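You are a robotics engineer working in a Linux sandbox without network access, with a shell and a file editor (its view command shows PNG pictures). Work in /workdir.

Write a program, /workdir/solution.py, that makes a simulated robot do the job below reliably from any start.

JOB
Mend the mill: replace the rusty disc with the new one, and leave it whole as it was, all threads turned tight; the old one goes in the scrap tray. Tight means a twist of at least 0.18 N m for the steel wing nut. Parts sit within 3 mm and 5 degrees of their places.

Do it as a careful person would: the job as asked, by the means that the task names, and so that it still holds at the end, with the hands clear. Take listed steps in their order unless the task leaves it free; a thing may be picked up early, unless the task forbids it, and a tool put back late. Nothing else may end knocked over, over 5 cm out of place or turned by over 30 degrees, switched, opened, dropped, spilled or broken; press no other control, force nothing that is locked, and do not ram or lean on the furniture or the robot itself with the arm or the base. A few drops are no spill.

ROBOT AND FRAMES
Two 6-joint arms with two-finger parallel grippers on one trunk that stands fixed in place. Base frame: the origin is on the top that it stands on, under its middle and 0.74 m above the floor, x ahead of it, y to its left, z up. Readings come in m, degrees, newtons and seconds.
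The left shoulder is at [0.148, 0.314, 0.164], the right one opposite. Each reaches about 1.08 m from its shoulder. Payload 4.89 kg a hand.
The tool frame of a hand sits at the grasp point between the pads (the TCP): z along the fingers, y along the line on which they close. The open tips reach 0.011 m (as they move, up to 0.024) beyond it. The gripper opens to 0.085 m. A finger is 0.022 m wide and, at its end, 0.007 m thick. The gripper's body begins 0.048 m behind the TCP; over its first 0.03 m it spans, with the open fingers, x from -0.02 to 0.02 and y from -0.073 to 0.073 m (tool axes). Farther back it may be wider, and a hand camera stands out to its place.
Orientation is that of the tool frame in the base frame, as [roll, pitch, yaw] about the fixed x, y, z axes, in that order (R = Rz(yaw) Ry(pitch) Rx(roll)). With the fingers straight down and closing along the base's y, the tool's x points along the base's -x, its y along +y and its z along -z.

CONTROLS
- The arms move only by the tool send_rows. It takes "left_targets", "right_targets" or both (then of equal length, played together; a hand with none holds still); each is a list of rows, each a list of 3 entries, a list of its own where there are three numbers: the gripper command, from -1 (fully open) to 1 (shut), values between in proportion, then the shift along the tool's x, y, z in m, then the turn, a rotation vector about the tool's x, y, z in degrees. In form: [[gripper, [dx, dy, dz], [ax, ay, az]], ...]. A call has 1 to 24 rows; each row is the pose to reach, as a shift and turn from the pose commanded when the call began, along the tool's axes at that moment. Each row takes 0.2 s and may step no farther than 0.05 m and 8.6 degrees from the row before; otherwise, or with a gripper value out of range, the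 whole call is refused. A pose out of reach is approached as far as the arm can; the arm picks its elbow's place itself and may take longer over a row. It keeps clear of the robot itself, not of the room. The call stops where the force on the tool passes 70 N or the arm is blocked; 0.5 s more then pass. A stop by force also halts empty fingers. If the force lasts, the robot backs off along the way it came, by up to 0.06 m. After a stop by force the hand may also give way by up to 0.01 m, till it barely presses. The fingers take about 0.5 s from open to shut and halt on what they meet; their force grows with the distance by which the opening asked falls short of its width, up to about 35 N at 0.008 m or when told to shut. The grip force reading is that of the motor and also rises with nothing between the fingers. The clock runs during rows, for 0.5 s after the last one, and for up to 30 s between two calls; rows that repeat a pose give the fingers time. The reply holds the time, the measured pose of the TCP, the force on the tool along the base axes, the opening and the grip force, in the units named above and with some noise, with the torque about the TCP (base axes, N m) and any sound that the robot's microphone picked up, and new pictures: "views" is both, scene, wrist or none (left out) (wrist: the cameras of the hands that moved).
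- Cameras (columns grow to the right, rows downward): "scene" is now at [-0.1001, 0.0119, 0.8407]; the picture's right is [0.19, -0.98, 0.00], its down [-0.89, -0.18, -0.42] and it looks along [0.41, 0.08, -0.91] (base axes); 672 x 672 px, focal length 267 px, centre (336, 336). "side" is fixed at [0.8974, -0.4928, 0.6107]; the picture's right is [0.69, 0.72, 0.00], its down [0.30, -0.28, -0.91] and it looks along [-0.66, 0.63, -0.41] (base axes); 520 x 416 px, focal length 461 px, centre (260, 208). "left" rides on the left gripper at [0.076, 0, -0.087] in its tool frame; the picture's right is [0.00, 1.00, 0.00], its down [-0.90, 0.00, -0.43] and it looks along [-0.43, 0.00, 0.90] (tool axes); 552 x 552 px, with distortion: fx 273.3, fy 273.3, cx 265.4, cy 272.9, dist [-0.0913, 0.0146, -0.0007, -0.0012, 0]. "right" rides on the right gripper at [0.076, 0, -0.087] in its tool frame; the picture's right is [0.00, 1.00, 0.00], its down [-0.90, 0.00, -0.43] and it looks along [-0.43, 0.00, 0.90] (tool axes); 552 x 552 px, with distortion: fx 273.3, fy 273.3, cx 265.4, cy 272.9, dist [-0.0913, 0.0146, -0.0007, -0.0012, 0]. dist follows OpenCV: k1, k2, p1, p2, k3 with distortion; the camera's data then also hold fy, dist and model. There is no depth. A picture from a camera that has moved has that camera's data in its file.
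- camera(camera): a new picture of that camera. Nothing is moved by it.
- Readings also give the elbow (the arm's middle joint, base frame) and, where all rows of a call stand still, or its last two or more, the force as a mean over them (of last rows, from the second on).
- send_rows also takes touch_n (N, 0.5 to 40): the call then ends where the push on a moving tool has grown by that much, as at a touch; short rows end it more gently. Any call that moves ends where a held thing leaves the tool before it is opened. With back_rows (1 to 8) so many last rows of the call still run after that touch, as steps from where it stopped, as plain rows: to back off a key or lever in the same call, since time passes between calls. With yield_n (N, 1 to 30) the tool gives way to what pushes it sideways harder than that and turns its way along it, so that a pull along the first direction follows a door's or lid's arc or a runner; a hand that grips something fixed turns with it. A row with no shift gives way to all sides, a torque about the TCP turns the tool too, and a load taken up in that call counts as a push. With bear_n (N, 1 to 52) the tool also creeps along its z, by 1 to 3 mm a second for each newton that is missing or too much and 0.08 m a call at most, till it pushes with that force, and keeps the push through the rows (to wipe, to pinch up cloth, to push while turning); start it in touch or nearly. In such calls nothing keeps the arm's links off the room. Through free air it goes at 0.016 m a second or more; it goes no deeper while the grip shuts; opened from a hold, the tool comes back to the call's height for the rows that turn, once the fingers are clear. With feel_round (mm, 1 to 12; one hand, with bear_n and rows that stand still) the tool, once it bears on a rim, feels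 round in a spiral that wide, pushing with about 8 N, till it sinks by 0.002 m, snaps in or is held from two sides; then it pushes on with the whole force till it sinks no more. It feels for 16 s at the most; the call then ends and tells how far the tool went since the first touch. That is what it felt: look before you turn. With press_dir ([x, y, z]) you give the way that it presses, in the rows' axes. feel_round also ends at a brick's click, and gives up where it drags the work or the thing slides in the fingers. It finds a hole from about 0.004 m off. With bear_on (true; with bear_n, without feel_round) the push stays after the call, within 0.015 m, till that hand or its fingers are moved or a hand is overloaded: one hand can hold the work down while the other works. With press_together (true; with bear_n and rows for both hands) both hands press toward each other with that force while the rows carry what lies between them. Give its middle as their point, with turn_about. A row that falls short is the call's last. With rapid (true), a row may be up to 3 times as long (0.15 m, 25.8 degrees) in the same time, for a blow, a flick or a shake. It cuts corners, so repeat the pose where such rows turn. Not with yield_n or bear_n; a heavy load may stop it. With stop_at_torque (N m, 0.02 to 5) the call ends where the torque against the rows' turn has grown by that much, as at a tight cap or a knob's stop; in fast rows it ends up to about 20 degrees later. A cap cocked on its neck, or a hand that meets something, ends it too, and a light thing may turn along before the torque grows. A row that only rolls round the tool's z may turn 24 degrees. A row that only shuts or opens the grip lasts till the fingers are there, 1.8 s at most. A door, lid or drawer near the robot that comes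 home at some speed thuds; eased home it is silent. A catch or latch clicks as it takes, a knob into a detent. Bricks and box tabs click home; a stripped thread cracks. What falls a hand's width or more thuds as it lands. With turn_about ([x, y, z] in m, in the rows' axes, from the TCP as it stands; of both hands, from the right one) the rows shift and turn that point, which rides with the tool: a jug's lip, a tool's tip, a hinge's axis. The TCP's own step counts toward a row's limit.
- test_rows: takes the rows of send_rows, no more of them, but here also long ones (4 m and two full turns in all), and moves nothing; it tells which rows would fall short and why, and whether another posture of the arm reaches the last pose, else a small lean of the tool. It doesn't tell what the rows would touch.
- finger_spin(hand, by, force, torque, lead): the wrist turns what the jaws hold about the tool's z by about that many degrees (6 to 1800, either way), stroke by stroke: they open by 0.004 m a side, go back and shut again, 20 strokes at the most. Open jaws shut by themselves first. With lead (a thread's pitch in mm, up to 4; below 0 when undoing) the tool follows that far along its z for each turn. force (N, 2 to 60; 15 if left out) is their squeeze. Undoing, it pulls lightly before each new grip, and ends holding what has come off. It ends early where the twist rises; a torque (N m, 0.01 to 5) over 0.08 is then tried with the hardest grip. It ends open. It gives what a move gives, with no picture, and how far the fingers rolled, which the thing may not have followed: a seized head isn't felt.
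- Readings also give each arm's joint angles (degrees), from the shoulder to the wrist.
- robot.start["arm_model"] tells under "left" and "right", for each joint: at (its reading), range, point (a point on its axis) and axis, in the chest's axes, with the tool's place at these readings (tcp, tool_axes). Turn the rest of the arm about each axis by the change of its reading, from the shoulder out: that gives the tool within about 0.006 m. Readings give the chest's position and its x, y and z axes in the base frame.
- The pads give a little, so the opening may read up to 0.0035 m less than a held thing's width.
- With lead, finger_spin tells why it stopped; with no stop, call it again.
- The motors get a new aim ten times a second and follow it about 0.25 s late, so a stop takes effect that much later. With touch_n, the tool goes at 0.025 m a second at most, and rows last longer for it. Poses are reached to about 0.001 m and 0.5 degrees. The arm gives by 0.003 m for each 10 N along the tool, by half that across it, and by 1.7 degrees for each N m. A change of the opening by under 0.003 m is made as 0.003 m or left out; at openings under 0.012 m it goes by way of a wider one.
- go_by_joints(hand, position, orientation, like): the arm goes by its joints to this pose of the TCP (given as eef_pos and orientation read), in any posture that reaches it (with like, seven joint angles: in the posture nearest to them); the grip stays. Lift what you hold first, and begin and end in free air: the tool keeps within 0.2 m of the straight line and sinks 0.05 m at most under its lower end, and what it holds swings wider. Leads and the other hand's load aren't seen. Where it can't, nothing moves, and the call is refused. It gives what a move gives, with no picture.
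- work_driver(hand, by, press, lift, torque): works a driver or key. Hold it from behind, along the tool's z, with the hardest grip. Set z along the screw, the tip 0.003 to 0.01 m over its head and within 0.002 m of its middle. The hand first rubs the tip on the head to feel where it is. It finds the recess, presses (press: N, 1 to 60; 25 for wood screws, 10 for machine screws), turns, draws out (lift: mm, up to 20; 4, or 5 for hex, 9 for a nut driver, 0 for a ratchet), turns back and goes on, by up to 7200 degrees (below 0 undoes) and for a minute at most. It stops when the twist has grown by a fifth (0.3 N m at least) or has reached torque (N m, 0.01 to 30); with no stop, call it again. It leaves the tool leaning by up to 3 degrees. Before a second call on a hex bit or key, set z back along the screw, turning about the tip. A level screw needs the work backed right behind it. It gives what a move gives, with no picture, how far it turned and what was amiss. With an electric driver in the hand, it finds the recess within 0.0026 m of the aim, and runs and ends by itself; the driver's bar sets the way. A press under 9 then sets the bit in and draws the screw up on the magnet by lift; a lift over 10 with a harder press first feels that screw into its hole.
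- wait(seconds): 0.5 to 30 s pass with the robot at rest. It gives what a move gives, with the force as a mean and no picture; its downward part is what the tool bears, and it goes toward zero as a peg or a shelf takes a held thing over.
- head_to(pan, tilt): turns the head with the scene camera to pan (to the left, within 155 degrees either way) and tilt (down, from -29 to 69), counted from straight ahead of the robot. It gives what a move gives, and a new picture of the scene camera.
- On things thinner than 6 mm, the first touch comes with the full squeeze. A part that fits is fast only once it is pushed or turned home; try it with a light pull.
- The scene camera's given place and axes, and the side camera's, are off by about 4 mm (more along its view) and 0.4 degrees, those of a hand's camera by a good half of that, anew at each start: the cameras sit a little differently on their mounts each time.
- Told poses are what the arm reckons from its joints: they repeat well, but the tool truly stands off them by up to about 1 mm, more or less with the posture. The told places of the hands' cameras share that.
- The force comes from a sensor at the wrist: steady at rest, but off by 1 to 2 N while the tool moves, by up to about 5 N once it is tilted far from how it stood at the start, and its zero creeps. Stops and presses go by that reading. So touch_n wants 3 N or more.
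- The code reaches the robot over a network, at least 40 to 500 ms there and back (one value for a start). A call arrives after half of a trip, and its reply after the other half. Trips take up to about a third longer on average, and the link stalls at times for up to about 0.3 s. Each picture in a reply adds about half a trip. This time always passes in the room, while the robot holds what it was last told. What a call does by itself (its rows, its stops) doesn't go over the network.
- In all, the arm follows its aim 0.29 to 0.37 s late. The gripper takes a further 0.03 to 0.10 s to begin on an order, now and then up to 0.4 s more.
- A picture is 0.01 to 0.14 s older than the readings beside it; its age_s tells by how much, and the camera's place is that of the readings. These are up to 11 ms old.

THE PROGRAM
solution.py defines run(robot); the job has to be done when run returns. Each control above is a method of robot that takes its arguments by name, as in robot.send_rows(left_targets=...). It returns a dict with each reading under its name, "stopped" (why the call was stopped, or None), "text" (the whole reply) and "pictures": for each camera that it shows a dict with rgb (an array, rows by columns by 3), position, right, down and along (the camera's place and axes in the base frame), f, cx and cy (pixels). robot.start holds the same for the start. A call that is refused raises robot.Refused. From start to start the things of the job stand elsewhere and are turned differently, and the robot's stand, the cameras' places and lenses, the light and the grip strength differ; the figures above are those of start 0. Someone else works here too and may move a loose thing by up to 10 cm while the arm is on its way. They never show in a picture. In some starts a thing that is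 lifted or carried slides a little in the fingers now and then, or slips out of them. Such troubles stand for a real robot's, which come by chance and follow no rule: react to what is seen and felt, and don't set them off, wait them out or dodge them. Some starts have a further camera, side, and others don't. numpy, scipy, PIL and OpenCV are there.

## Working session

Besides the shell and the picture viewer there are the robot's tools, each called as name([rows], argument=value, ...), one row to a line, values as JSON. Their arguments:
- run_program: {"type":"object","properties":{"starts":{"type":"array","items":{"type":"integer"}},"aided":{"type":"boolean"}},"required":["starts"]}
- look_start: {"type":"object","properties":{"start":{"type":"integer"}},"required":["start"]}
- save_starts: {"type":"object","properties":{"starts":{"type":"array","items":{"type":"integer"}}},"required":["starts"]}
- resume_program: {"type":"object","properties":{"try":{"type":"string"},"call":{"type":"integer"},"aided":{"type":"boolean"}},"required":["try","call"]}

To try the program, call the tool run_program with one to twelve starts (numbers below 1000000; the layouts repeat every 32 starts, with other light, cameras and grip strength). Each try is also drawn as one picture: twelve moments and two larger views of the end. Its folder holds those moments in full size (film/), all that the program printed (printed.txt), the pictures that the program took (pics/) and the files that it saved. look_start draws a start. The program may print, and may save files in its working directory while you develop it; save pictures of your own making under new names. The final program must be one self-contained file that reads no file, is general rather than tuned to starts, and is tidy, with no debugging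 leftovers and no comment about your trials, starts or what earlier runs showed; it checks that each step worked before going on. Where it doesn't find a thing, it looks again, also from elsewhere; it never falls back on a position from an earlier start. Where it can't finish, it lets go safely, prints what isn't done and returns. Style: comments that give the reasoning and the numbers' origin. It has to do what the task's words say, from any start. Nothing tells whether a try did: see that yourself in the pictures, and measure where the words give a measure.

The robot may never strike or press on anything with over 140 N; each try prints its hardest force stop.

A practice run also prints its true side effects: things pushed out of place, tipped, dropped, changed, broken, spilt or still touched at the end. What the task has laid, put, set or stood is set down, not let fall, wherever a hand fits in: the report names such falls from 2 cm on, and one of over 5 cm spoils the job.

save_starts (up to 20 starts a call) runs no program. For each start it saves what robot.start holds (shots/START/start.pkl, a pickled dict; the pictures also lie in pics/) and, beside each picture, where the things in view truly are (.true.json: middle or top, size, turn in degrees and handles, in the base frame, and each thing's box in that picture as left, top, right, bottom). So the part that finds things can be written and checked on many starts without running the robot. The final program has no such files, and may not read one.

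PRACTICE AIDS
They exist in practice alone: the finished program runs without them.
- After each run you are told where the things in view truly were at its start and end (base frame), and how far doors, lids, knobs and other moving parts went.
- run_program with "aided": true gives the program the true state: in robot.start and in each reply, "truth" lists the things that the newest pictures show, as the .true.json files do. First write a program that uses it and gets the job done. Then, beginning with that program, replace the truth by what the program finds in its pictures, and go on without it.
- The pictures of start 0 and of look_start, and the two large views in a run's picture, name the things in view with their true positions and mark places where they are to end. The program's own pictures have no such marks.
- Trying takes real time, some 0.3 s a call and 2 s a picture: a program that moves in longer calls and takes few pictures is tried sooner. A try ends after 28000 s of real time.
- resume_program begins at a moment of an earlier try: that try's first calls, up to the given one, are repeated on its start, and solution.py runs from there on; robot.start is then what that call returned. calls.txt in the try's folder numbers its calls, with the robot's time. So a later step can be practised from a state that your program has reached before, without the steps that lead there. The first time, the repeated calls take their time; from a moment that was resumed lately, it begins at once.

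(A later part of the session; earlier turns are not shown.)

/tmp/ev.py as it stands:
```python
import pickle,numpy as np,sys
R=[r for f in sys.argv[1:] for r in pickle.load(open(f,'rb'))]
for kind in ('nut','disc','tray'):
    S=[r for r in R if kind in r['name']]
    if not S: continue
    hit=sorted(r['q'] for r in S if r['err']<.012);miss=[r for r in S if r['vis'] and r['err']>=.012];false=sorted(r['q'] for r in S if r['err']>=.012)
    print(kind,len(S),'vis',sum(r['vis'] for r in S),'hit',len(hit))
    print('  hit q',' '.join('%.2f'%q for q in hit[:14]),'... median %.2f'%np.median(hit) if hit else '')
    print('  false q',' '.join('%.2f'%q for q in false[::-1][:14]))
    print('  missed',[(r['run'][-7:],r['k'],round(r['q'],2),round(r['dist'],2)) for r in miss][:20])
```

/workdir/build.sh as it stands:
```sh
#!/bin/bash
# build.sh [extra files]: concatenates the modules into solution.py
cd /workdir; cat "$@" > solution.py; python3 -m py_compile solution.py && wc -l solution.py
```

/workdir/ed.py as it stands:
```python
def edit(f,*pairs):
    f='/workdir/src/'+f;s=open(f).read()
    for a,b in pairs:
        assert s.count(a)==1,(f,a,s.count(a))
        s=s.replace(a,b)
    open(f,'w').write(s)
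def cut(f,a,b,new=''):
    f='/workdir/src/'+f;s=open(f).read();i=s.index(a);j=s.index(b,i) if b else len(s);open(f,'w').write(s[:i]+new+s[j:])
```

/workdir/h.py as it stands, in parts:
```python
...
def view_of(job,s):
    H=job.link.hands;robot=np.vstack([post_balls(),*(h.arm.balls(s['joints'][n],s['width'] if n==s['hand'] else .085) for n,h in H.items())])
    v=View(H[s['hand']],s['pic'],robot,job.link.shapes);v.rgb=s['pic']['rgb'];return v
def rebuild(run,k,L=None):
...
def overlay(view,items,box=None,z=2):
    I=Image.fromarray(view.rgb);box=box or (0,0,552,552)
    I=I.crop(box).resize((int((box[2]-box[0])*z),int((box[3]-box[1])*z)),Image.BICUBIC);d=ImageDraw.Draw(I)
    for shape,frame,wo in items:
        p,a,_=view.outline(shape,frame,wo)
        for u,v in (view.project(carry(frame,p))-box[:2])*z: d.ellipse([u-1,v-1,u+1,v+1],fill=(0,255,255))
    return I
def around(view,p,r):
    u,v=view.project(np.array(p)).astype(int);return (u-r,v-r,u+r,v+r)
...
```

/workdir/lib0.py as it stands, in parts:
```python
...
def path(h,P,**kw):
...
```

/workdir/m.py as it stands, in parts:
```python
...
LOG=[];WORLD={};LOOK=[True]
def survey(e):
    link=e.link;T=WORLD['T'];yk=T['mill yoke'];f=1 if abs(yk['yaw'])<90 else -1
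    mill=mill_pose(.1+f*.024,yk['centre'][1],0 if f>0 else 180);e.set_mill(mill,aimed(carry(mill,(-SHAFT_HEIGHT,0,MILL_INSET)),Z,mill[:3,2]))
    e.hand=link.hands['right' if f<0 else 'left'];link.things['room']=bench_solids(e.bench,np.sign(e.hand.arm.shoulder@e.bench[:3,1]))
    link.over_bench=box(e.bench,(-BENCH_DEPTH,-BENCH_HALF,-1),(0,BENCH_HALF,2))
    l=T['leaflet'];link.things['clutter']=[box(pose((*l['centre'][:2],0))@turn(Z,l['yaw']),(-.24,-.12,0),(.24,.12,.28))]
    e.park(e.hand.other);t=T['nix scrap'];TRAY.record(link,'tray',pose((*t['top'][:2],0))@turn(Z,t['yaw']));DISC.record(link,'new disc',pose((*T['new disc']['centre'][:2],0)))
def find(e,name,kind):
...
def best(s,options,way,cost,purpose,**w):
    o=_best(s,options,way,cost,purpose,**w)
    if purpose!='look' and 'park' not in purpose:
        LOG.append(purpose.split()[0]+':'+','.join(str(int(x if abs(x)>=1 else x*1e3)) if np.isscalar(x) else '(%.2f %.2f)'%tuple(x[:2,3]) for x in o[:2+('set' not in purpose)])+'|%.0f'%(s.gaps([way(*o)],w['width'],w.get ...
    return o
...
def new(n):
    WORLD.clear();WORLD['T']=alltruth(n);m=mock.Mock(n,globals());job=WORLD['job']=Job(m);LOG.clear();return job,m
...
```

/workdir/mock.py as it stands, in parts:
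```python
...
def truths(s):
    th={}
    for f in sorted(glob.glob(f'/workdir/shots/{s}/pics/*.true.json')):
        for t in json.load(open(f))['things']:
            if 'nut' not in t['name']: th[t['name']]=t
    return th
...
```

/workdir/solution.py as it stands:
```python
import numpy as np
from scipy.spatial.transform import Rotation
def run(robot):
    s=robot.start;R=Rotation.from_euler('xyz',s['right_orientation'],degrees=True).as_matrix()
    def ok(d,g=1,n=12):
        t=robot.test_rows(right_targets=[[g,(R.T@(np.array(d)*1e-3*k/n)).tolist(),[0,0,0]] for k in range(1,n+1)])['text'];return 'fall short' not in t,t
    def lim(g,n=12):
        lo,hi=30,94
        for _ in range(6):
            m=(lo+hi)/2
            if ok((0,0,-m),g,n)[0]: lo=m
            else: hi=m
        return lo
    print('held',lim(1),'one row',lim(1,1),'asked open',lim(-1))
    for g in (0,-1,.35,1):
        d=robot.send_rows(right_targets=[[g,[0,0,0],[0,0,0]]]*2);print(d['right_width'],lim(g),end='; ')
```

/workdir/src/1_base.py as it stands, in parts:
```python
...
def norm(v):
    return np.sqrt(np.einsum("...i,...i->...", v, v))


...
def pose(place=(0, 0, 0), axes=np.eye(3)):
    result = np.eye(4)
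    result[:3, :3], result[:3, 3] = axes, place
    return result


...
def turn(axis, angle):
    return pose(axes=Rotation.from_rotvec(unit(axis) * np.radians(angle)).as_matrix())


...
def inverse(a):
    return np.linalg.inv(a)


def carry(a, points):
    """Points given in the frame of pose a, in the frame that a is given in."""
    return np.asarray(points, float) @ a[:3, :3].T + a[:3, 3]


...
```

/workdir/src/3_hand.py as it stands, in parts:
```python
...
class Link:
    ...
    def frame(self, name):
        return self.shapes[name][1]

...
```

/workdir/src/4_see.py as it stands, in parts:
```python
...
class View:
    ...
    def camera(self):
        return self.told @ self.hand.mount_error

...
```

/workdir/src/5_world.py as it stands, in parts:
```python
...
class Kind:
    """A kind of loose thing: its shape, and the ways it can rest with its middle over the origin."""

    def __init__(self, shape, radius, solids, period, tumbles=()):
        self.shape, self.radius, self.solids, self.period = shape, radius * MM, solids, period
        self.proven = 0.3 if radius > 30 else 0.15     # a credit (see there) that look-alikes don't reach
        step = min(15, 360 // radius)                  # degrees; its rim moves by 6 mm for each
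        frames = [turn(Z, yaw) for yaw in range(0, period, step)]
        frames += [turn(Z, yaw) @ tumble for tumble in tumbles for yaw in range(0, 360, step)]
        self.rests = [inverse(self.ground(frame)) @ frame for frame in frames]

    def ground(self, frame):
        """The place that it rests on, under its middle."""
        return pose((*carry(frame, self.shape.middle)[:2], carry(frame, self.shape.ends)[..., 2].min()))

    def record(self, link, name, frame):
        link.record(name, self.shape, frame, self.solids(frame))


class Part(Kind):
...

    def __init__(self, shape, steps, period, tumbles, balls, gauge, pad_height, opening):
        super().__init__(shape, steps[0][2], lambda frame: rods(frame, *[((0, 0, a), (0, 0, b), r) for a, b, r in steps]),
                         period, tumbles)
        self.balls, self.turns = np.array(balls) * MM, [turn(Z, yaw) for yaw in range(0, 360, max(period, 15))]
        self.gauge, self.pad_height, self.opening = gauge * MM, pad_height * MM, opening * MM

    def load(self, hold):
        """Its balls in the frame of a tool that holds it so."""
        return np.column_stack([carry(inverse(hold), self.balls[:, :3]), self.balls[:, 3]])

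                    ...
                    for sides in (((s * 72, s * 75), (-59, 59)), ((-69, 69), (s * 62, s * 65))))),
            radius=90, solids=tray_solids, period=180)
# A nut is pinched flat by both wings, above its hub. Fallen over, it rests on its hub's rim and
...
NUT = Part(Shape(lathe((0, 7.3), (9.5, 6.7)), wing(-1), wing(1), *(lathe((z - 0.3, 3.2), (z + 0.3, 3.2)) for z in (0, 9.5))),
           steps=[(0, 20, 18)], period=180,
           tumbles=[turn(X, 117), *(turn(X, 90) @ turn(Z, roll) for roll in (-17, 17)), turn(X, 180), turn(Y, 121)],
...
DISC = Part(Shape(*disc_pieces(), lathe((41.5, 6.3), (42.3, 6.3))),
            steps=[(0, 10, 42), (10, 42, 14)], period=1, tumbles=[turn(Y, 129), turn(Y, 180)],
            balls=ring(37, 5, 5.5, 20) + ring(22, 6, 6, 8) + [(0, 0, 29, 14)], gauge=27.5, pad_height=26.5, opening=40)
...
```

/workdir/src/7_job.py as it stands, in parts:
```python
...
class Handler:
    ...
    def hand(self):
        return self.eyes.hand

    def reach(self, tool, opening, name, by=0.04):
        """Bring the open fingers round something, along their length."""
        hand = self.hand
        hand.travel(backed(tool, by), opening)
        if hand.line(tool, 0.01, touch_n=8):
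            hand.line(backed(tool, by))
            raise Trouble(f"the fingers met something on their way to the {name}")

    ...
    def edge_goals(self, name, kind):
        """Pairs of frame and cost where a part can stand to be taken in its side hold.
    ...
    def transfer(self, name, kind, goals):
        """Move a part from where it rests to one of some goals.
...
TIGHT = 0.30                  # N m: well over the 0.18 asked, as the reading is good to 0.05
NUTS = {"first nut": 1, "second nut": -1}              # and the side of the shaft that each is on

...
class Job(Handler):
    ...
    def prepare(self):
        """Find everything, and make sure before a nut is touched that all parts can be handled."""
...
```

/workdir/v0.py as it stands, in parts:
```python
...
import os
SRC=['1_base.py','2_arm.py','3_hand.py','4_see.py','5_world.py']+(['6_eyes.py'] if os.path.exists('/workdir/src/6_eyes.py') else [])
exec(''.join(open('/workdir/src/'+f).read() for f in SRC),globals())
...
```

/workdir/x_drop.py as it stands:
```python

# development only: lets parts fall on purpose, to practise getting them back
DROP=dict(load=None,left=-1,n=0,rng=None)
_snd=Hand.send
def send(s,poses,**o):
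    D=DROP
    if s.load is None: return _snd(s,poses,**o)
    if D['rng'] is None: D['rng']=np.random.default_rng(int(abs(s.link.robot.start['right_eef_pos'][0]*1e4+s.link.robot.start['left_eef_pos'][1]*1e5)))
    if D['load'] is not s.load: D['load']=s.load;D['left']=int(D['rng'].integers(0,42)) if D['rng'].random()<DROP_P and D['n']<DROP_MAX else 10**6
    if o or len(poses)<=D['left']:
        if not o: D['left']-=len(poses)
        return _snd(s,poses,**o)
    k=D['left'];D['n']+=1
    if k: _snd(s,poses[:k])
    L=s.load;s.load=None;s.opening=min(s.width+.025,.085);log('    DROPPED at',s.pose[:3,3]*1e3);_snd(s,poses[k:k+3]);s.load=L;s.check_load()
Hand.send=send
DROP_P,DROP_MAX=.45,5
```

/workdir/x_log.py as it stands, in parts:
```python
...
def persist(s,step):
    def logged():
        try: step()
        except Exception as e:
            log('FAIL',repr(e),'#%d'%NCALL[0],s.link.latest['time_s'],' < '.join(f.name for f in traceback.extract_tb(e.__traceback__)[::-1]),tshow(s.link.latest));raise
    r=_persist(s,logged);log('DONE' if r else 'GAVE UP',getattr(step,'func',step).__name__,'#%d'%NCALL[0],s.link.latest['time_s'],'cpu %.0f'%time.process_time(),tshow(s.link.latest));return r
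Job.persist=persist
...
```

```bash
cd /workdir; cat > /tmp/e4.py <<'EOF'
import sys; sys.path.insert(0,'/workdir')
from ed import *
edit('5_world.py',('''    """A kind of loose thing: its shape, and the ways it can rest with its middle over the origin."""

    def __init__(self, shape, radius, solids, period, tumbles=()):
        self.shape, self.radius, self.solids, self.period = shape, radius * MM, solids, period
        self.proven = 0.3 if radius > 30 else 0.15     # a credit (see there) that look-alikes don't reach
''','''    """A kind of loose thing: its shape, and the ways it can rest with its middle over the origin.

    It looks the same after turning by its period; proven is a credit (see there) that look-alikes don't reach.
    """

    def __init__(self, shape, radius, solids, period, proven, tumbles=()):
        self.shape, self.radius, self.solids, self.period, self.proven = shape, radius * MM, solids, period, proven
'''),('def __init__(self, shape, steps, period, tumbles, balls,','def __init__(self, shape, steps, period, proven, tumbles, balls,'),
('''                         period, tumbles)''','''                         period, proven, tumbles)'''),
('solids=tray_solids, period=180)','solids=tray_solids, period=180, proven=0.2)'),
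('steps=[(0, 20, 18)], period=180,','steps=[(0, 20, 18)], period=180, proven=0.15,'),
('period=1, tumbles','period=1, proven=0.3, tumbles'))
EOF
python3 /tmp/e4.py; python3 /tmp/ev.py /tmp/fd3.pk /tmp/fd4.pk; python3 - <<'EOF'
import sys; sys.path.insert(0,'/workdir')
import os; os.chdir('/workdir')
import mock
for n in range(32):
    T={}
    for k in (n+32*k for k in range(6)): T={**mock.truths(k),**T}
    print(n,T['mill yoke']['centre'][1],end=' | ')
EOF
```

```text
nut 104 vis 74 hit 66
  hit q 0.01 0.09 0.13 0.20 0.21 0.22 0.22 0.23 0.24 0.25 0.26 0.27 0.27 0.28 ... median 0.40
  false q 0.46 0.28 0.20 0.20 0.17 0.15 0.12 0.12 0.10 0.10 0.09 0.06 0.06 0.06
  missed [('_start0', 60, np.float64(0.03), np.float64(0.3)), ('_start0', 65, np.float64(0.12), np.float64(0.29)), ('_start3', 36, np.float64(0.15), np.float64(0.35)), ('_start8', 40, np.float64(0.2), np.float64(1.0)), ('_start8', 41, np.float64(0.2), np.float64(1.05)), ('start13', 91, 0, np.float64(1.03)), ('start13', 92, 0, np.float64(1.11)), ('_start4', 18, np.float64(0.1), np.float64(0.19))]
disc 86 vis 61 hit 58
  hit q 0.15 0.30 0.49 0.49 0.53 0.57 0.58 0.58 0.59 0.59 0.60 0.60 0.61 0.61 ... median 0.71
  false q 0.72 0.72 0.35 0.29 0.26 0.26 0.22 0.21 0.21 0.20 0.19 0.19 0.13 0.11
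  missed [('_start0', 12, np.float64(0.05), np.float64(0.24)), ('start13', 86, np.float64(0.35), np.float64(0.26)), ('_start4', 31, 0, np.float64(0.29))]
tray 15 vis 7 hit 6
  hit q 0.47 0.50 0.50 0.52 0.55 0.55 ... median 0.51
  false q 0.60 0.09 0.07 0.06 0.01 0.00 0.00 0.00 0.00
  missed [('_start2', 23, 0, np.float64(0.27))]
0 0.1 | 1 0.0 | 2 -0.1 | 3 0.1 | 4 -0.1 | 5 0.0 | 6 0.0 | 7 0.0 | 8 -0.1 | 9 0.0 | 10 0.0 | 11 0.0 | 12 -0.1 | 13 0.1 | 14 -0.1 | 15 0.0 | 16 0.1 | 17 -0.05 | 18 0.0 | 19 0.05 | 20 -0.05 | 21 0.0 | 22 0.0 | 23 0.0 | 24 0.0 | 25 0.0 | 26 0.0 | 27 0.0 | 28 0.0 | 29 0.1 | 30 0.0 | 31 0.0 | 
```

```bash
cd /workdir; cat > /tmp/sv.py <<'EOF'
import sys; sys.path.insert(0,'/workdir')
import os; os.chdir('/workdir')
from m import *
# shove rehearsal: odd rests and dead zones
n=int(sys.argv[1]);LOOK[0]=False;rng=np.random.default_rng(n)
job,mm=new(n);job.prepare();link=job.link;e=job.eyes
for name,kind,p,att in [('first nut',NUT,(0.05,-0.2),turn(X,180)),('first nut',NUT,(0.05,-0.2),turn(Y,121)),('first nut',NUT,(0.06,-0.32),turn(X,117)),('first nut',NUT,(0.13,0.0),turn(X,117)),('first nut',NUT,(0.2,-0.07),turn(X,117)),
   ('new disc',DISC,(0.05,-0.2),turn(Y,180)),('new disc',DISC,(0.07,-0.3),turn(Y,129)),('new disc',DISC,(0.17,-0.09),turn(Y,129))]:
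    f=turn(Z,rng.uniform(0,360))@att;old=link.frame(name);kind.record(link,name,pose((*p,0))@inverse(kind.ground(f))@f);LOG.clear();t=time.time()
    try: job.transfer(name,kind,job.edge_goals(name,kind));r='ok'
    except Trouble as x: r='FAIL '+str(x);job.held=job.hand.load=None
    print(name,p,r,link.frame(name)[:3,3],LOG,'cpu %.0f'%(time.time()-t),flush=True);kind.record(link,name,old)
EOF
sed -i "s/if np.isscalar(x) else '(%.2f %.2f)'%tuple(x\[:2,3\])/if np.isscalar(x) else '(%.2f %.2f)'%tuple(x[:2,3] if x.ndim>1 else x[:2])/" m.py; timeout 570 python3 /tmp/sv.py 1
```

```text
first nut (0.05, -0.2) ok [ 0.05 -0.16  0.02] ['get:(0.00 0.04),150,40|4'] cpu 2
first nut (0.05, -0.2) ok [ 0.04 -0.16  0.02] ['get:(0.00 0.04),150,40|4'] cpu 0
first nut (0.06, -0.32) FAIL there is no room to get at the first nut [ 0.05 -0.31  0.01] [] cpu 2
first nut (0.13, 0.0) FAIL there is no room to get at the first nut [0.13 0.01 0.01] [] cpu 2
first nut (0.2, -0.07) FAIL there is no room to get at the first nut [ 0.19 -0.07  0.01] [] cpu 1
new disc (0.05, -0.2) ok [ 0.03 -0.23  0.04] ['get:(-0.02 -0.03),0,20|3'] cpu 1
new disc (0.07, -0.3) ok [ 0.15 -0.23  0.04] ['set:(0.15 -0.23),0|25'] cpu 2
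new disc (0.17, -0.09) ok [ 0.14 -0.1   0.04] ['get:(-0.04 0.00),300,20|3'] cpu 3
```

```bash
cd /workdir; cat > /tmp/ev2.py <<'EOF'
import sys; sys.path.insert(0,'/workdir')
import os; os.chdir('/workdir')
from h import *
import pickle
R=[r for f in ('/tmp/fd3.pk','/tmp/fd4.pk') for r in pickle.load(open(f,'rb'))]
S=[r for r in R if r['err']>=.012 and r['q']>(.16 if 'nut' in r['name'] else .28)]
ims=[];cache={}
for r in S:
    L=cache.get(r['run']) or cache.setdefault(r['run'],sh2.load(r['run']));s=L[r['k']];kind=NUT if 'nut' in r['name'] else DISC if 'disc' in r['name'] else TRAY
    job,_=rebuild(r['run'],r['k'],L);v=view_of(job,s);c=carry(r['f'],kind.shape.middle)
    print(r['run'],r['k'],r['name'],'%.2f'%r['q'],c*1e3,[(x['name'][:8],np.round(np.array(x.get('centre') or x['top'])*1e3)) for x in s['truth'] if ('nut' if kind is NUT else 'disc' if kind is DISC else 'nix') in x['name']])
    rad=int(1.5*kind.radius*273/norm(c-v.camera[:3,3]))+8
    ims.append(overlay(v,[(kind.shape,r['f'],[r['name']])],around(v,c,rad),125/rad))
M=Image.new('RGB',(250*5,250*((len(ims)+4)//5)))
for i,I in enumerate(ims): M.paste(I,(250*(i%5),250*(i//5)))
M.save('/tmp/s.png')
EOF
python3 /tmp/ev2.py
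```

```text
038_start8 40 second nut 0.20 [432.59 -97.29  10.15] [('steel wi', array([-182., -307., -637.])), ('steel wi', array([ 66., -40., 125.]))]
038_start8 41 second nut 0.20 [ 245.01 -138.47    7.28] [('steel wi', array([-322.,  -80., -733.])), ('steel wi', array([ 66., -40., 125.]))]
038_start13 73 new disc 0.72 [  21.31 -238.68   21.15] [('new disc', array([  21., -238.,   21.])), ('rusty di', array([ 48., 234.,  25.]))]
038_start13 74 new disc 0.72 [  21.7  -238.79   21.15] [('new disc', array([  21., -238.,   21.])), ('rusty di', array([ 48., 234.,  25.]))]
038_start13 85 new disc 0.29 [198.02 129.54  21.15] [('new disc', array([257., 322.,  21.])), ('rusty di', array([ 48., 234.,  25.]))]
038_start13 86 new disc 0.35 [19.51 54.8  21.15] [('new disc', array([257., 322.,  21.])), ('rusty di', array([ 48., 234.,  25.]))]
038_start13 93 first nut 0.17 [318.38 200.64   6.3 ] [('steel wi', array([ -20., -300.,   10.])), ('steel wi', array([ -58., -658., -730.]))]
038_start13 98 first nut 0.28 [-33.73 393.62   7.28] [('steel wi', array([ -20., -300.,   10.])), ('steel wi', array([ -58., -658., -730.]))]
038_start10 26 tray 0.60 [  6.32 231.81  15.  ] [('nix scra', array([  5., 230.,   4.]))]
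038_start6 32 second nut 0.46 [ 199.1  -198.61    7.28] [('steel wi', array([ 199., -198.,    7.])), ('steel wi', array([  -5., -239.,   10.]))]
```

View /tmp/s.png

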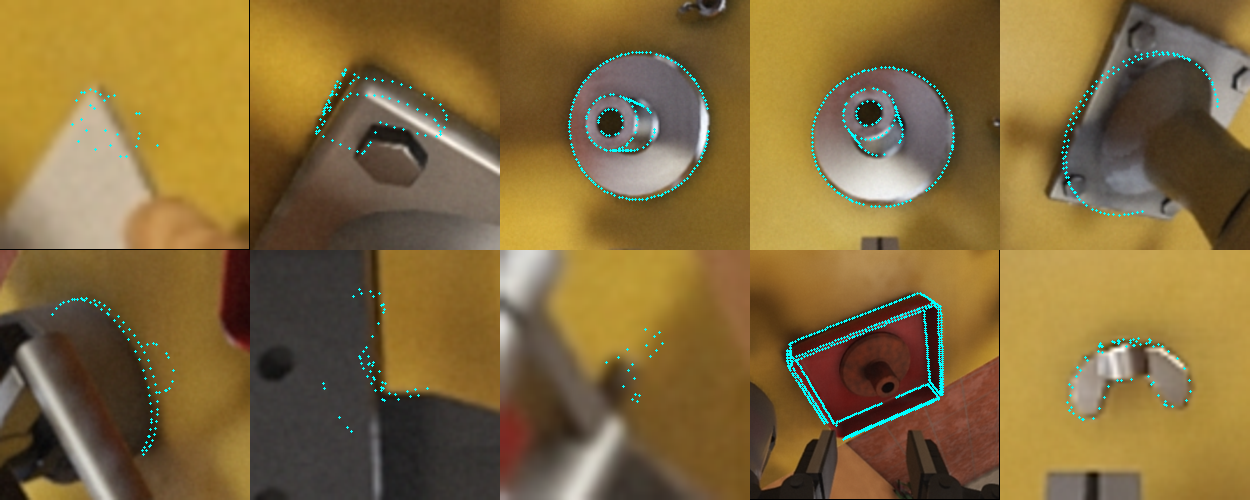

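```bash
cd /workdir; pkill -f fd.py; sed -i 's/DROP_P,DROP_MAX=.45,5/DROP_P,DROP_MAX=.4,4/' x_drop.py; ./build.sh src/*.py x_log.py x_drop.py; cp -r src old/src_039
```

```text
2108 solution.py
```

run_program(starts=[96,99,108,110,111,112,114,115,116,117,118,119], aided=true)

```text
start 96: the program ran to its end; ended at 1436 s after 718 calls; force stops 0; side effects: none; picture: runs/042_start96/film.png
truly, at the start (base frame, m): new disc middle [0.135, 0.173, 0.021], turned -25.0 degrees; mill yoke middle [0.108, 0.1, 0.124], turned 0.0 degrees; steel wing nut middle [0.134, 0.16, 0.125], turned -3.0 degrees; rusty disc middle [0.092, 0.1, 0.124], turned 180.0 degrees; nix scrap top [0.145, -0.12, 0.004], turned 87.0 degrees
truly, at the end (base frame, m): new disc middle [0.092, 0.1, 0.124], turned 90.0 degrees; mill yoke middle [0.107, 0.1, 0.124], turned -37.0 degrees; steel wing nut middle [0.134, 0.16, 0.125], turned 90.0 degrees; steel wing nut middle [0.134, 0.04, 0.125], turned -90.0 degrees; rusty disc middle [0.139, -0.115, 0.025], turned -31.0 degrees; nix scrap top [0.145, -0.12, 0.004], turned 87.0 degrees; hand mill crank middle [-0.115, 0.101, 0.053], turned to 0.0 degrees (shut 0.0, open 360.0); scrap tray middle [0.145, -0.12, 0.015], turned 87.0 degrees
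truly, parts that move: hand mill crank turns from 0 (shut) to 360 (open) degrees: 0 at the start, 0 to 0 on the way, 0 at the end
Trouble: a part slipped out of the fingers.
Trouble: a part slipped out of the fingers.
Trouble: a part slipped out of the fingers.
Trouble: a part slipped out of the fingers.
Trouble: a part slipped out of the fingers.
The mill is mended.

start 99: the program ran to its end; ended at 636 s after 345 calls; force stops 0; side effects: none; picture: runs/042_start99/film.png
truly, at the start (base frame, m): new disc middle [0.325, 0.02, 0.021], turned 133.0 degrees; mill yoke middle [0.092, 0.1, 0.124], turned -180.0 degrees; steel wing nut middle [0.066, 0.04, 0.125], turned 177.0 degrees; steel wing nut middle [0.066, 0.16, 0.125], turned 177.0 degrees; rusty disc middle [0.108, 0.1, 0.124], turned 0.0 degrees; nix scrap top [0.038, 0.191, 0.004], turned -73.0 degrees; leaflet middle [0.426, 0.418, 0.133], turned -90.0 degrees; hand mill crank middle [0.315, 0.099, 0.053], turned to 0.0 degrees (shut 0.0, open 360.0)
truly, at the end (base frame, m): new disc middle [-0.006, -0.139, 0.021], turned -62.0 degrees; mill yoke middle [0.092, 0.1, 0.124], turned -173.0 degrees; steel wing nut middle [0.053, -0.336, 0.007], turned -173.0 degrees; steel wing nut middle [-0.007, -0.239, 0.01], turned 0.0 degrees; rusty disc middle [0.108, 0.1, 0.124], turned 0.0 degrees; nix scrap top [0.038, 0.191, 0.004], turned -73.0 degrees; hand mill crank middle [0.315, 0.099, 0.053], turned to 0.0 degrees (shut 0.0, open 360.0); scrap tray middle [0.038, 0.191, 0.015], turned -73.0 degrees
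truly, parts that move: hand mill crank turns from 0 (shut) to 360 (open) degrees: 0 at the start, 0 to 0 on the way, 0 at the end
Trouble: a part slipped out of the fingers.
Trouble: the second nut can't be found.
Trouble: there is no room to get at the second nut.
Trouble: there is no room to get at the second nut.
Trouble: there is no room to get at the second nut.
Trouble: there is no room to get at the second nut.
Trouble: there is no room to get at the second nut.
Not done: take off the second nut; draw the yoke back; lay the rusty disc in the tray; put the new disc on the shaft; push the yoke home; screw the first nut on tight; screw the second nut on tight.

start 108: the program ran to its end; ended at 1688 s after 975 calls; force stops 0; side effects: none; picture: runs/042_start108/film.png
truly, at the start (base frame, m): new disc middle [0.202, -0.274, 0.021], turned -171.0 degrees; mill yoke middle [0.093, -0.1, 0.124], turned -180.0 degrees; steel wing nut middle [0.066, -0.16, 0.125], turned 177.0 degrees; steel wing nut middle [0.066, -0.04, 0.125], turned 177.0 degrees; rusty disc middle [0.108, -0.1, 0.124], turned 0.0 degrees; nix scrap top [0.109, 0.156, 0.004], turned -95.0 degrees; leaflet middle [0.423, 0.138, 0.133], turned -86.0 degrees; hand mill crank middle [0.315, -0.101, 0.053], turned to 0.0 degrees (shut 0.0, open 360.0)
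truly, at the end (base frame, m): new disc middle [0.108, -0.1, 0.124], turned 90.0 degrees; mill yoke middle [0.093, -0.1, 0.124], turned -29.0 degrees; steel wing nut middle [0.066, -0.16, 0.125], turned 90.0 degrees; steel wing nut middle [0.066, -0.04, 0.125], turned -90.0 degrees; rusty disc middle [0.111, 0.155, 0.025], turned 148.0 degrees; nix scrap top [0.109, 0.156, 0.004], turned -95.0 degrees; hand mill crank middle [0.315, -0.101, 0.053], turned to 0.0 degrees (shut 0.0, open 360.0); scrap tray middle [0.109, 0.156, 0.015], turned -95.0 degrees
truly, parts that move: hand mill crank turns from 0 (shut) to 360 (open) degrees: 0 at the start, 0 to 0 on the way, 0 at the end
Trouble: a part slipped out of the fingers.
Trouble: a part slipped out of the fingers.
Trouble: a part slipped out of the fingers.
Trouble: a part slipped out of the fingers.
Trouble: a part slipped out of the fingers.
Trouble: a part slipped out of the fingers.
Trouble: a part slipped out of the fingers.
Trouble: a part slipped out of the fingers.
Trouble: a part slipped out of the fingers.
Trouble: a part slipped out of the fingers.
The mill is mended.

start 110: the program ran to its end; ended at 1526 s after 860 calls; force stops 0; side effects: none; picture: runs/042_start110/film.png
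truly, at the start (base frame, m): new disc middle [0.209, -0.222, 0.021], turned -85.0 degrees; mill yoke middle [0.093, -0.1, 0.124], turned -180.0 degrees; steel wing nut middle [0.066, -0.16, 0.125], turned 177.0 degrees; steel wing nut middle [0.066, -0.04, 0.125], turned 177.0 degrees; rusty disc middle [0.108, -0.1, 0.124], turned 0.0 degrees; nix scrap top [0.185, 0.146, 0.004], turned -91.0 degrees; hand mill crank middle [0.315, -0.101, 0.053], turned to 0.0 degrees (shut 0.0, open 360.0)
truly, at the end (base frame, m): new disc middle [0.108, -0.1, 0.124], turned 90.0 degrees; mill yoke middle [0.093, -0.1, 0.124], turned 150.0 degrees; steel wing nut middle [0.066, -0.16, 0.125], turned 90.0 degrees; steel wing nut middle [0.066, -0.04, 0.125], turned 90.0 degrees; rusty disc middle [0.219, 0.17, 0.037], turned -117.0 degrees; nix scrap top [0.246, 0.193, 0.004], turned -104.0 degrees; hand mill crank middle [0.315, -0.101, 0.053], turned to 0.0 degrees (shut 0.0, open 360.0)
truly, parts that move: hand mill crank turns from 0 (shut) to 360 (open) degrees: 0 at the start, 0 to 0 on the way, 0 at the end
Trouble: a part slipped out of the fingers.
Trouble: a part slipped out of the fingers.
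Trouble: a part slipped out of the fingers.
Trouble: a part slipped out of the fingers.
Trouble: there is no room to get at the rusty disc.
Trouble: there is no room to get at the rusty disc.
Trouble: there is no room to get at the rusty disc.
Trouble: the rusty disc can't be found.
The mill is mended.

start 111: the program ran to its end; ended at 1165 s after 522 calls; force stops 0; side effects: none; picture: runs/042_start111/film.png
truly, at the start (base frame, m): new disc middle [0.087, -0.189, 0.021], turned 107.0 degrees; mill yoke middle [0.092, 0.0, 0.124], turned 180.0 degrees; steel wing nut middle [0.066, -0.06, 0.125], turned 177.0 degrees; steel wing nut middle [0.066, 0.06, 0.125], turned 177.0 degrees; rusty disc middle [0.108, 0.0, 0.124], turned 0.0 degrees; nix scrap top [0.081, 0.198, 0.004], turned -108.0 degrees; leaflet middle [0.355, 0.341, 0.133], turned -87.0 degrees; hand mill crank middle [0.315, -0.001, 0.053], turned to 0.0 degrees (shut 0.0, open 360.0)
truly, at the end (base frame, m): new disc middle [0.108, 0.0, 0.124], turned 90.0 degrees; mill yoke middle [0.093, 0.0, 0.124], turned -83.0 degrees; steel wing nut middle [0.066, -0.06, 0.125], turned 90.0 degrees; steel wing nut middle [0.066, 0.06, 0.125], turned 90.0 degrees; rusty disc middle [0.085, 0.196, 0.025], turned -176.0 degrees; nix scrap top [0.082, 0.198, 0.004], turned -108.0 degrees; hand mill crank middle [0.315, -0.001, 0.053], turned to 0.0 degrees (shut 0.0, open 360.0); scrap tray middle [0.082, 0.198, 0.015], turned -108.0 degrees
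truly, parts that move: hand mill crank turns from 0 (shut) to 360 (open) degrees: 0 at the start, 0 to 0 on the way, 0 at the end
Trouble: a part slipped out of the fingers.
Trouble: a part slipped out of the fingers.
Trouble: a part slipped out of the fingers.
Trouble: a part slipped out of the fingers.
The mill is mended.

start 112: the program ran to its end; ended at 2216 s after 1202 calls; force stops 0; side effects: nix nut0 on the floor; picture: runs/042_start112/film.png
truly, at the start (base frame, m): new disc middle [0.109, -0.128, 0.021], turned 142.0 degrees; mill yoke middle [0.092, 0.1, 0.124], turned 180.0 degrees; steel wing nut middle [0.066, 0.04, 0.125], turned 177.0 degrees; steel wing nut middle [0.066, 0.16, 0.125], turned 177.0 degrees; rusty disc middle [0.108, 0.1, 0.124], turned 0.0 degrees; nix scrap top [0.086, 0.211, 0.004], turned -114.0 degrees; leaflet middle [0.354, 0.406, 0.133], turned -82.0 degrees
truly, at the end (base frame, m): new disc middle [0.108, 0.1, 0.124], turned 90.0 degrees; mill yoke middle [0.093, 0.1, 0.124], turned -117.0 degrees; steel wing nut middle [-0.46, -0.417, -0.733], turned -70.0 degrees; steel wing nut middle [0.066, 0.16, 0.125], turned -90.0 degrees; rusty disc middle [0.088, 0.21, 0.025], turned 137.0 degrees; nix scrap top [0.087, 0.21, 0.004], turned -114.0 degrees; scrap tray middle [0.087, 0.21, 0.015], turned -114.0 degrees
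truly, parts that move: hand mill crank turns from 0 (shut) to 360 (open) degrees: 0 at the start, 0 to 0 on the way, 0 at the end
Trouble: a part slipped out of the fingers.
Trouble: a part slipped out of the fingers.
Trouble: a part slipped out of the fingers.
Trouble: a part slipped out of the fingers.
Trouble: a part slipped out of the fingers.
Trouble: the second nut can't be found.
Trouble: the second nut can't be found.
Trouble: the second nut can't be found.
Trouble: the second nut can't be found.
Trouble: the second nut can't be found.
Trouble: the second nut can't be found.
Not done: screw the second nut on tight.

start 114: the program ran to its end; ended at 1119 s after 592 calls; force stops 0; side effects: none; picture: runs/042_start114/film.png
truly, at the start (base frame, m): new disc middle [0.06, -0.262, 0.021], turned 18.0 degrees; mill yoke middle [0.092, 0.0, 0.124], turned -180.0 degrees; steel wing nut middle [0.066, -0.06, 0.125], turned 177.0 degrees; steel wing nut middle [0.066, 0.06, 0.125], turned 177.0 degrees; rusty disc middle [0.108, 0.0, 0.124], turned 0.0 degrees; nix scrap top [0.163, 0.164, 0.004], turned -83.0 degrees; hand mill crank middle [0.315, -0.001, 0.053], turned to 0.0 degrees (shut 0.0, open 360.0); leaflet middle [0.461, 0.312, 0.133], turned -91.0 degrees
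truly, at the end (base frame, m): new disc middle [0.108, 0.0, 0.124], turned 90.0 degrees; mill yoke middle [0.093, 0.0, 0.124], turned -110.0 degrees; steel wing nut middle [0.066, -0.06, 0.125], turned -90.0 degrees; steel wing nut middle [0.066, 0.06, 0.125], turned -90.0 degrees; rusty disc middle [0.166, 0.164, 0.025], turned -179.0 degrees; nix scrap top [0.163, 0.164, 0.004], turned -83.0 degrees; hand mill crank middle [0.315, -0.001, 0.053], turned to 0.0 degrees (shut 0.0, open 360.0); scrap tray middle [0.163, 0.164, 0.015], turned -83.0 degrees
truly, parts that move: hand mill crank turns from 0 (shut) to 360 (open) degrees: 0 at the start, 0 to 0 on the way, 0 at the end
Trouble: a part slipped out of the fingers.
Trouble: a part slipped out of the fingers.
Trouble: a part slipped out of the fingers.
Trouble: a part slipped out of the fingers.
The mill is mended.

start 115: the program ran to its end; ended at 454 s after 244 calls; force stops 1, the hardest at 70 N; side effects: none; picture: runs/042_start115/film.png
truly, at the start (base frame, m): new disc middle [0.024, -0.115, 0.021], turned 107.0 degrees; mill yoke middle [0.092, 0.05, 0.124], turned 180.0 degrees; steel wing nut middle [0.066, -0.01, 0.125], turned 177.0 degrees; steel wing nut middle [0.066, 0.11, 0.125], turned 177.0 degrees; rusty disc middle [0.108, 0.05, 0.124], turned 0.0 degrees; nix scrap top [0.066, 0.153, 0.004], turned -81.0 degrees; leaflet middle [0.372, 0.379, 0.133], turned -97.0 degrees
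truly, at the end (base frame, m): new disc middle [0.007, -0.134, 0.021], turned -175.0 degrees; mill yoke middle [0.093, 0.05, 0.124], turned -180.0 degrees; steel wing nut middle [0.066, -0.01, 0.125], turned -178.0 degrees; steel wing nut middle [0.05, -0.282, 0.007], turned 76.0 degrees; rusty disc middle [0.108, 0.05, 0.124], turned 0.0 degrees; nix scrap top [0.066, 0.153, 0.004], turned -81.0 degrees; hand mill crank middle [0.315, 0.049, 0.053], turned to 0.0 degrees (shut 0.0, open 360.0); scrap tray middle [0.066, 0.153, 0.015], turned -81.0 degrees
truly, parts that move: hand mill crank turns from 0 (shut) to 360 (open) degrees: 0 at the start, 0 to 0 on the way, 0 at the end
Trouble: a part slipped out of the fingers.
Trouble: a part slipped out of the fingers.
Trouble: a part slipped out of the fingers.
Trouble: a part slipped out of the fingers.
Trouble: a part slipped out of the fingers.
Trouble: stopped in row 2 (right hand): the force on the tool passed its limit at 70 N (the readings are from after the stop); the commanded pose is now the measured one.
Trouble: there is no room to set down the first nut.
Trouble: there is no room to set down the first nut.
Trouble: there is no room to set down the first nut.
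Trouble: there is no room to set down the first nut.
Not done: take off the first nut; take off the second nut; draw the yoke back; lay the rusty disc in the tray; put the new disc on the shaft; push the yoke home; screw the first nut on tight; screw the second nut on tight.

start 116: the program ran to its end; ended at 390 s after 224 calls; force stops 0; side effects: none; picture: runs/042_start116/film.png
truly, at the start (base frame, m): new disc middle [0.25, -0.291, 0.021], turned -31.0 degrees; mill yoke middle [0.093, -0.05, 0.124], turned -180.0 degrees; steel wing nut middle [0.066, -0.11, 0.125], turned 177.0 degrees; steel wing nut middle [0.066, 0.01, 0.125], turned 177.0 degrees; rusty disc middle [0.108, -0.05, 0.124], turned 0.0 degrees; nix scrap top [0.133, 0.13, 0.004], turned -84.0 degrees; hand mill crank middle [0.315, -0.051, 0.053], turned to 0.0 degrees (shut 0.0, open 360.0); leaflet middle [0.448, 0.228, 0.133], turned -89.0 degrees
truly, at the end (base frame, m): new disc middle [-0.003, -0.143, 0.021], turned 16.0 degrees; mill yoke middle [0.093, -0.05, 0.124], turned -173.0 degrees; steel wing nut middle [0.125, -0.11, 0.01], turned 0.0 degrees; steel wing nut middle [-0.003, -0.23, 0.01], turned 0.0 degrees; rusty disc middle [0.108, -0.05, 0.124], turned 0.0 degrees; nix scrap top [0.133, 0.13, 0.004], turned -84.0 degrees; hand mill crank middle [0.315, -0.051, 0.053], turned to 0.0 degrees (shut 0.0, open 360.0); scrap tray middle [0.133, 0.13, 0.015], turned -84.0 degrees
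truly, parts that move: hand mill crank turns from 0 (shut) to 360 (open) degrees: 0 at the start, 0 to 0 on the way, 0 at the end
Trouble: the fingers missed the new disc.
Trouble: a part slipped out of the fingers.
Trouble: a part slipped out of the fingers.
Trouble: there is no room to get at the second nut.
Trouble: there is no room to get at the second nut.
Trouble: there is no room to get at the second nut.
Trouble: there is no room to get at the second nut.
Trouble: there is no room to get at the second nut.
Trouble: there is no room to get at the second nut.
Not done: take off the second nut; draw the yoke back; lay the rusty disc in the tray; put the new disc on the shaft; push the yoke home; screw the first nut on tight; screw the second nut on tight.

start 117: the program ran to its end; ended at 2281 s after 1209 calls; force stops 0; side effects: none; picture: runs/042_start117/film.png
truly, at the start (base frame, m): new disc middle [0.088, -0.115, 0.021], turned 114.0 degrees; mill yoke middle [0.092, 0.0, 0.124], turned 180.0 degrees; steel wing nut middle [0.066, -0.06, 0.125], turned 177.0 degrees; steel wing nut middle [0.066, 0.06, 0.125], turned 177.0 degrees; rusty disc middle [0.108, 0.0, 0.124], turned 0.0 degrees; nix scrap top [0.159, 0.134, 0.004], turned -96.0 degrees; leaflet middle [0.402, 0.28, 0.133], turned -103.0 degrees; hand mill crank middle [0.315, -0.001, 0.053], turned to 0.0 degrees (shut 0.0, open 360.0)
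truly, at the end (base frame, m): new disc middle [0.094, 0.053, 0.042], turned -34.0 degrees; mill yoke middle [0.055, 0.0, 0.124], turned -180.0 degrees; steel wing nut middle [-0.019, -0.3, 0.01], turned 15.0 degrees; steel wing nut middle [-0.004, -0.24, 0.01], turned 0.0 degrees; rusty disc middle [0.162, 0.136, 0.025], turned 167.0 degrees; nix scrap top [0.159, 0.134, 0.004], turned -96.0 degrees; hand mill crank middle [0.315, -0.001, 0.053], turned to 0.0 degrees (shut 0.0, open 360.0); scrap tray middle [0.159, 0.134, 0.015], turned -96.0 degrees; leaflet middle [0.402, 0.28, 0.133], turned -103.0 degrees
truly, parts that move: hand mill crank turns from 0 (shut) to 360 (open) degrees: 0 at the start, 0 to 0 on the way, 0 at the end
Trouble: a part slipped out of the fingers.
Trouble: the new disc can't be found.
Trouble: the new disc can't be found.
Trouble: the new disc can't be found.
Trouble: the new disc can't be found.
Trouble: the new disc can't be found.
Trouble: the new disc can't be found.
Not done: put the new disc on the shaft; push the yoke home; screw the first nut on tight; screw the second nut on tight.

start 118: the program ran to its end; ended at 2275 s after 1077 calls; force stops 1, the hardest at 70 N; side effects: nix nut0 is still touched; picture: runs/042_start118/film.png
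truly, at the start (base frame, m): new disc middle [0.03, -0.12, 0.021], turned -133.0 degrees; mill yoke middle [0.092, 0.0, 0.124], turned 180.0 degrees; steel wing nut middle [0.066, -0.06, 0.125], turned 177.0 degrees; steel wing nut middle [0.066, 0.06, 0.125], turned 177.0 degrees; rusty disc middle [0.108, 0.0, 0.124], turned 0.0 degrees; nix scrap top [0.127, 0.254, 0.004], turned -103.0 degrees; leaflet middle [0.368, 0.323, 0.133], turned -102.0 degrees
truly, at the end (base frame, m): new disc middle [0.108, 0.0, 0.124], turned -90.0 degrees; mill yoke middle [0.093, 0.0, 0.124], turned -53.0 degrees; steel wing nut middle [0.163, 0.035, 0.34], turned -89.0 degrees; steel wing nut middle [0.066, 0.06, 0.125], turned 90.0 degrees; rusty disc middle [0.129, 0.254, 0.025], turned -155.0 degrees; nix scrap top [0.127, 0.254, 0.004], turned -103.0 degrees; hand mill crank middle [0.315, -0.001, 0.053], turned to 0.0 degrees (shut 0.0, open 360.0); scrap tray middle [0.127, 0.254, 0.015], turned -103.0 degrees; leaflet middle [0.368, 0.323, 0.133], turned -102.0 degrees
truly, parts that move: hand mill crank turns from 0 (shut) to 360 (open) degrees: 0 at the start, 0 to 0 on the way, 0 at the end
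Trouble: a part shifted in the fingers.
Trouble: a part slipped out of the fingers.
Trouble: a part slipped out of the fingers.
Trouble: stopped in row 1 (right hand): the force on the tool passed its limit at 70 N (the readings are from after the stop); the commanded pose is now the measured one.
Trouble: the second nut can't be found.
Trouble: the second nut can't be found.
Trouble: the second nut can't be found.
Trouble: the second nut can't be found.
Trouble: the second nut can't be found.
Not done: screw the second nut on tight.

start 119: the program ran to its end; ended at 525 s after 283 calls; force stops 0; side effects: nix plate worn was dropped, not set down; picture: runs/042_start119/film.png
truly, at the start (base frame, m): new disc middle [0.118, -0.238, 0.021], turned -177.0 degrees; mill yoke middle [0.092, 0.0, 0.124], turned 180.0 degrees; steel wing nut middle [0.066, -0.06, 0.125], turned 177.0 degrees; steel wing nut middle [0.066, 0.06, 0.125], turned 177.0 degrees; rusty disc middle [0.108, 0.0, 0.124], turned 0.0 degrees; nix scrap top [0.138, 0.22, 0.004], turned -97.0 degrees; leaflet middle [0.357, 0.311, 0.133], turned -92.0 degrees
truly, at the end (base frame, m): new disc middle [-0.004, -0.144, 0.021], turned -13.0 degrees; mill yoke middle [0.056, 0.0, 0.124], turned 180.0 degrees; steel wing nut middle [-0.019, -0.3, 0.01], turned 0.0 degrees; steel wing nut middle [-0.004, -0.24, 0.01], turned -15.0 degrees; rusty disc middle [0.123, 0.072, 0.021], turned 180.0 degrees; nix scrap top [0.138, 0.22, 0.004], turned -97.0 degrees; scrap tray middle [0.138, 0.22, 0.015], turned -97.0 degrees; hand mill crank middle [0.315, -0.001, 0.053], turned to 0.0 degrees (shut 0.0, open 360.0)
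truly, parts that move: hand mill crank turns from 0 (shut) to 360 (open) degrees: 0 at the start, 0 to 0 on the way, 0 at the end
Trouble: a part slipped out of the fingers.
Trouble: a part slipped out of the fingers.
Trouble: there is no room to get at the rusty disc.
Trouble: there is no room to get at the rusty disc.
Trouble: there is no room to get at the rusty disc.
Trouble: there is no room to get at the rusty disc.
Trouble: there is no room to get at the rusty disc.
Trouble: there is no room to get at the rusty disc.
Not done: lay the rusty disc in the tray; put the new disc on the shaft; push the yoke home; screw the first nut on tight; screw the second nut on tight.
```

```bash
cd /workdir; cat lg.sh; for s in 96 99 108 110 111 112 114 115 116 117 118 119; do echo "== $s"; grep -E "DROPPED|FAIL" runs/042_start$s/log.txt | cut -c1-210 | sed 's/logged.*persist//' | awk '!s[substr($0,1,40)]++ || /DROPPED|Slip/' | cut -c1-120 | grep -v "FAIL Slip.*check_load < send <" ; done
```

```text
#!/bin/bash
# lg.sh run from to : compact log
sed -n "$2,$3p" runs/$1/log.txt | grep -v "spot \[\|landing\|press_wing" | sed 's/ y\[[-0-9,]*\]\/[0-9]*//; s/ R\[[-0-9,]*\]\/[0-9]*//; s/ N\[108,[-0-9,]*\]\/90//; s/stopped in row/r/; s/ < logged//; s/  */ /g; s/cpu0 //; s/ -> None//' | cut -c1-${4:-200}
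== 96
    DROPPED at [218.5 133.4  65. ]
    DROPPED at [226.3   1.9  68.3]
    DROPPED at [206.9  19.3  75.9]
    DROPPED at [177.  160.3 172.4]
== 99
FAIL Trouble("the second nut can't be found") #299 558.7 find < find < ready < undo_nut < logged N[-6,-139,21]/0 y[92,10
FAIL NoRoom('there is no room to get at the second nut') #312 582.7 best < best < shove < transfer < ready < undo_nut < 
== 108
    DROPPED at [ 132.6 -194.2  199.3]
    DROPPED at [  62.9 -216.7  100.3]
    DROPPED at [ -24.1 -167.1   73.5]
    DROPPED at [ -27.8 -236.7   89.3]
== 110
    DROPPED at [  -9.4 -167.2  195.4]
    DROPPED at [ -20.6 -259.    62.4]
    DROPPED at [166.5  57.7 218.5]
    DROPPED at [167.  164.6  99.3]
FAIL NoRoom('there is no room to get at the rusty disc') #317 574.0 best < best < shove < transfer < scrap_disc < logged
FAIL Trouble("the rusty disc can't be found") #541 909.2 find < find < scrap_disc < logged N[-13,-174,21]/0 y[56,-100,12
== 111
    DROPPED at [   4.8 -143.9   74. ]
    DROPPED at [   0.3 -235.    74.6]
    DROPPED at [  9.5 -95.8 144.2]
    DROPPED at [  -8.6 -135.3   50.4]
== 112
    DROPPED at [  74.6 -138.3   67.1]
    DROPPED at [  28.9 -245.    79.9]
    DROPPED at [  15.9 -169.   104.7]
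    DROPPED at [  -3.  -218.1   79.5]
FAIL Trouble("the second nut can't be found") #657 1154.8 find < find < ready < put_on < fit_nut < logged N[108,100,124]
== 114
    DROPPED at [  26.5 -181.2   75. ]
    DROPPED at [  -1.8 -236.1   68.6]
    DROPPED at [ -23.3 -278.    54.1]
    DROPPED at [   1.6 -273.8   51.3]
== 115
    DROPPED at [  62.  -229.3   53.2]
    DROPPED at [  15.5 -250.7   52.1]
FAIL Trouble('stopped in row 2 (right hand): the force on the tool passed its limit at 70 N (the readings are from after
== 116
FAIL Trouble('the fingers missed the new disc') #66 100.0 clasp < g < take < pick_up < pick_up < transfer < ready < <lam
    DROPPED at [  23.6 -109.8  170. ]
FAIL NoRoom('there is no room to get at the second nut') #199 369.0 best < best < shove < transfer < ready < undo_nut < 
== 117
    DROPPED at [ 82.6 -70.9 209.3]
FAIL Trouble("the new disc can't be found") #387 766.1 find < find < ready < put_on < fit_disc < logged N[94,53,42]/85 y
== 118
    DROPPED at [ -25.4 -302.4   25.7]
    DROPPED at [ -25.3 -302.3   35.4]
    DROPPED at [  14.9 -124.4  127.4]
FAIL Trouble('stopped in row 1 (right hand): the force on the tool passed its limit at 70 N (the readings are from after
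FAIL Trouble("the second nut can't be found") #561 1154.4 find < find < ready < put_on < fit_nut < logged N[108,0,124]/9
== 119
    DROPPED at [   3.6 -143.1   79.7]
    DROPPED at [166.9 149.9 202.9]
FAIL NoRoom('there is no room to get at the rusty disc') #233 459.1 best < best < shove < transfer < scrap_disc < logged
```

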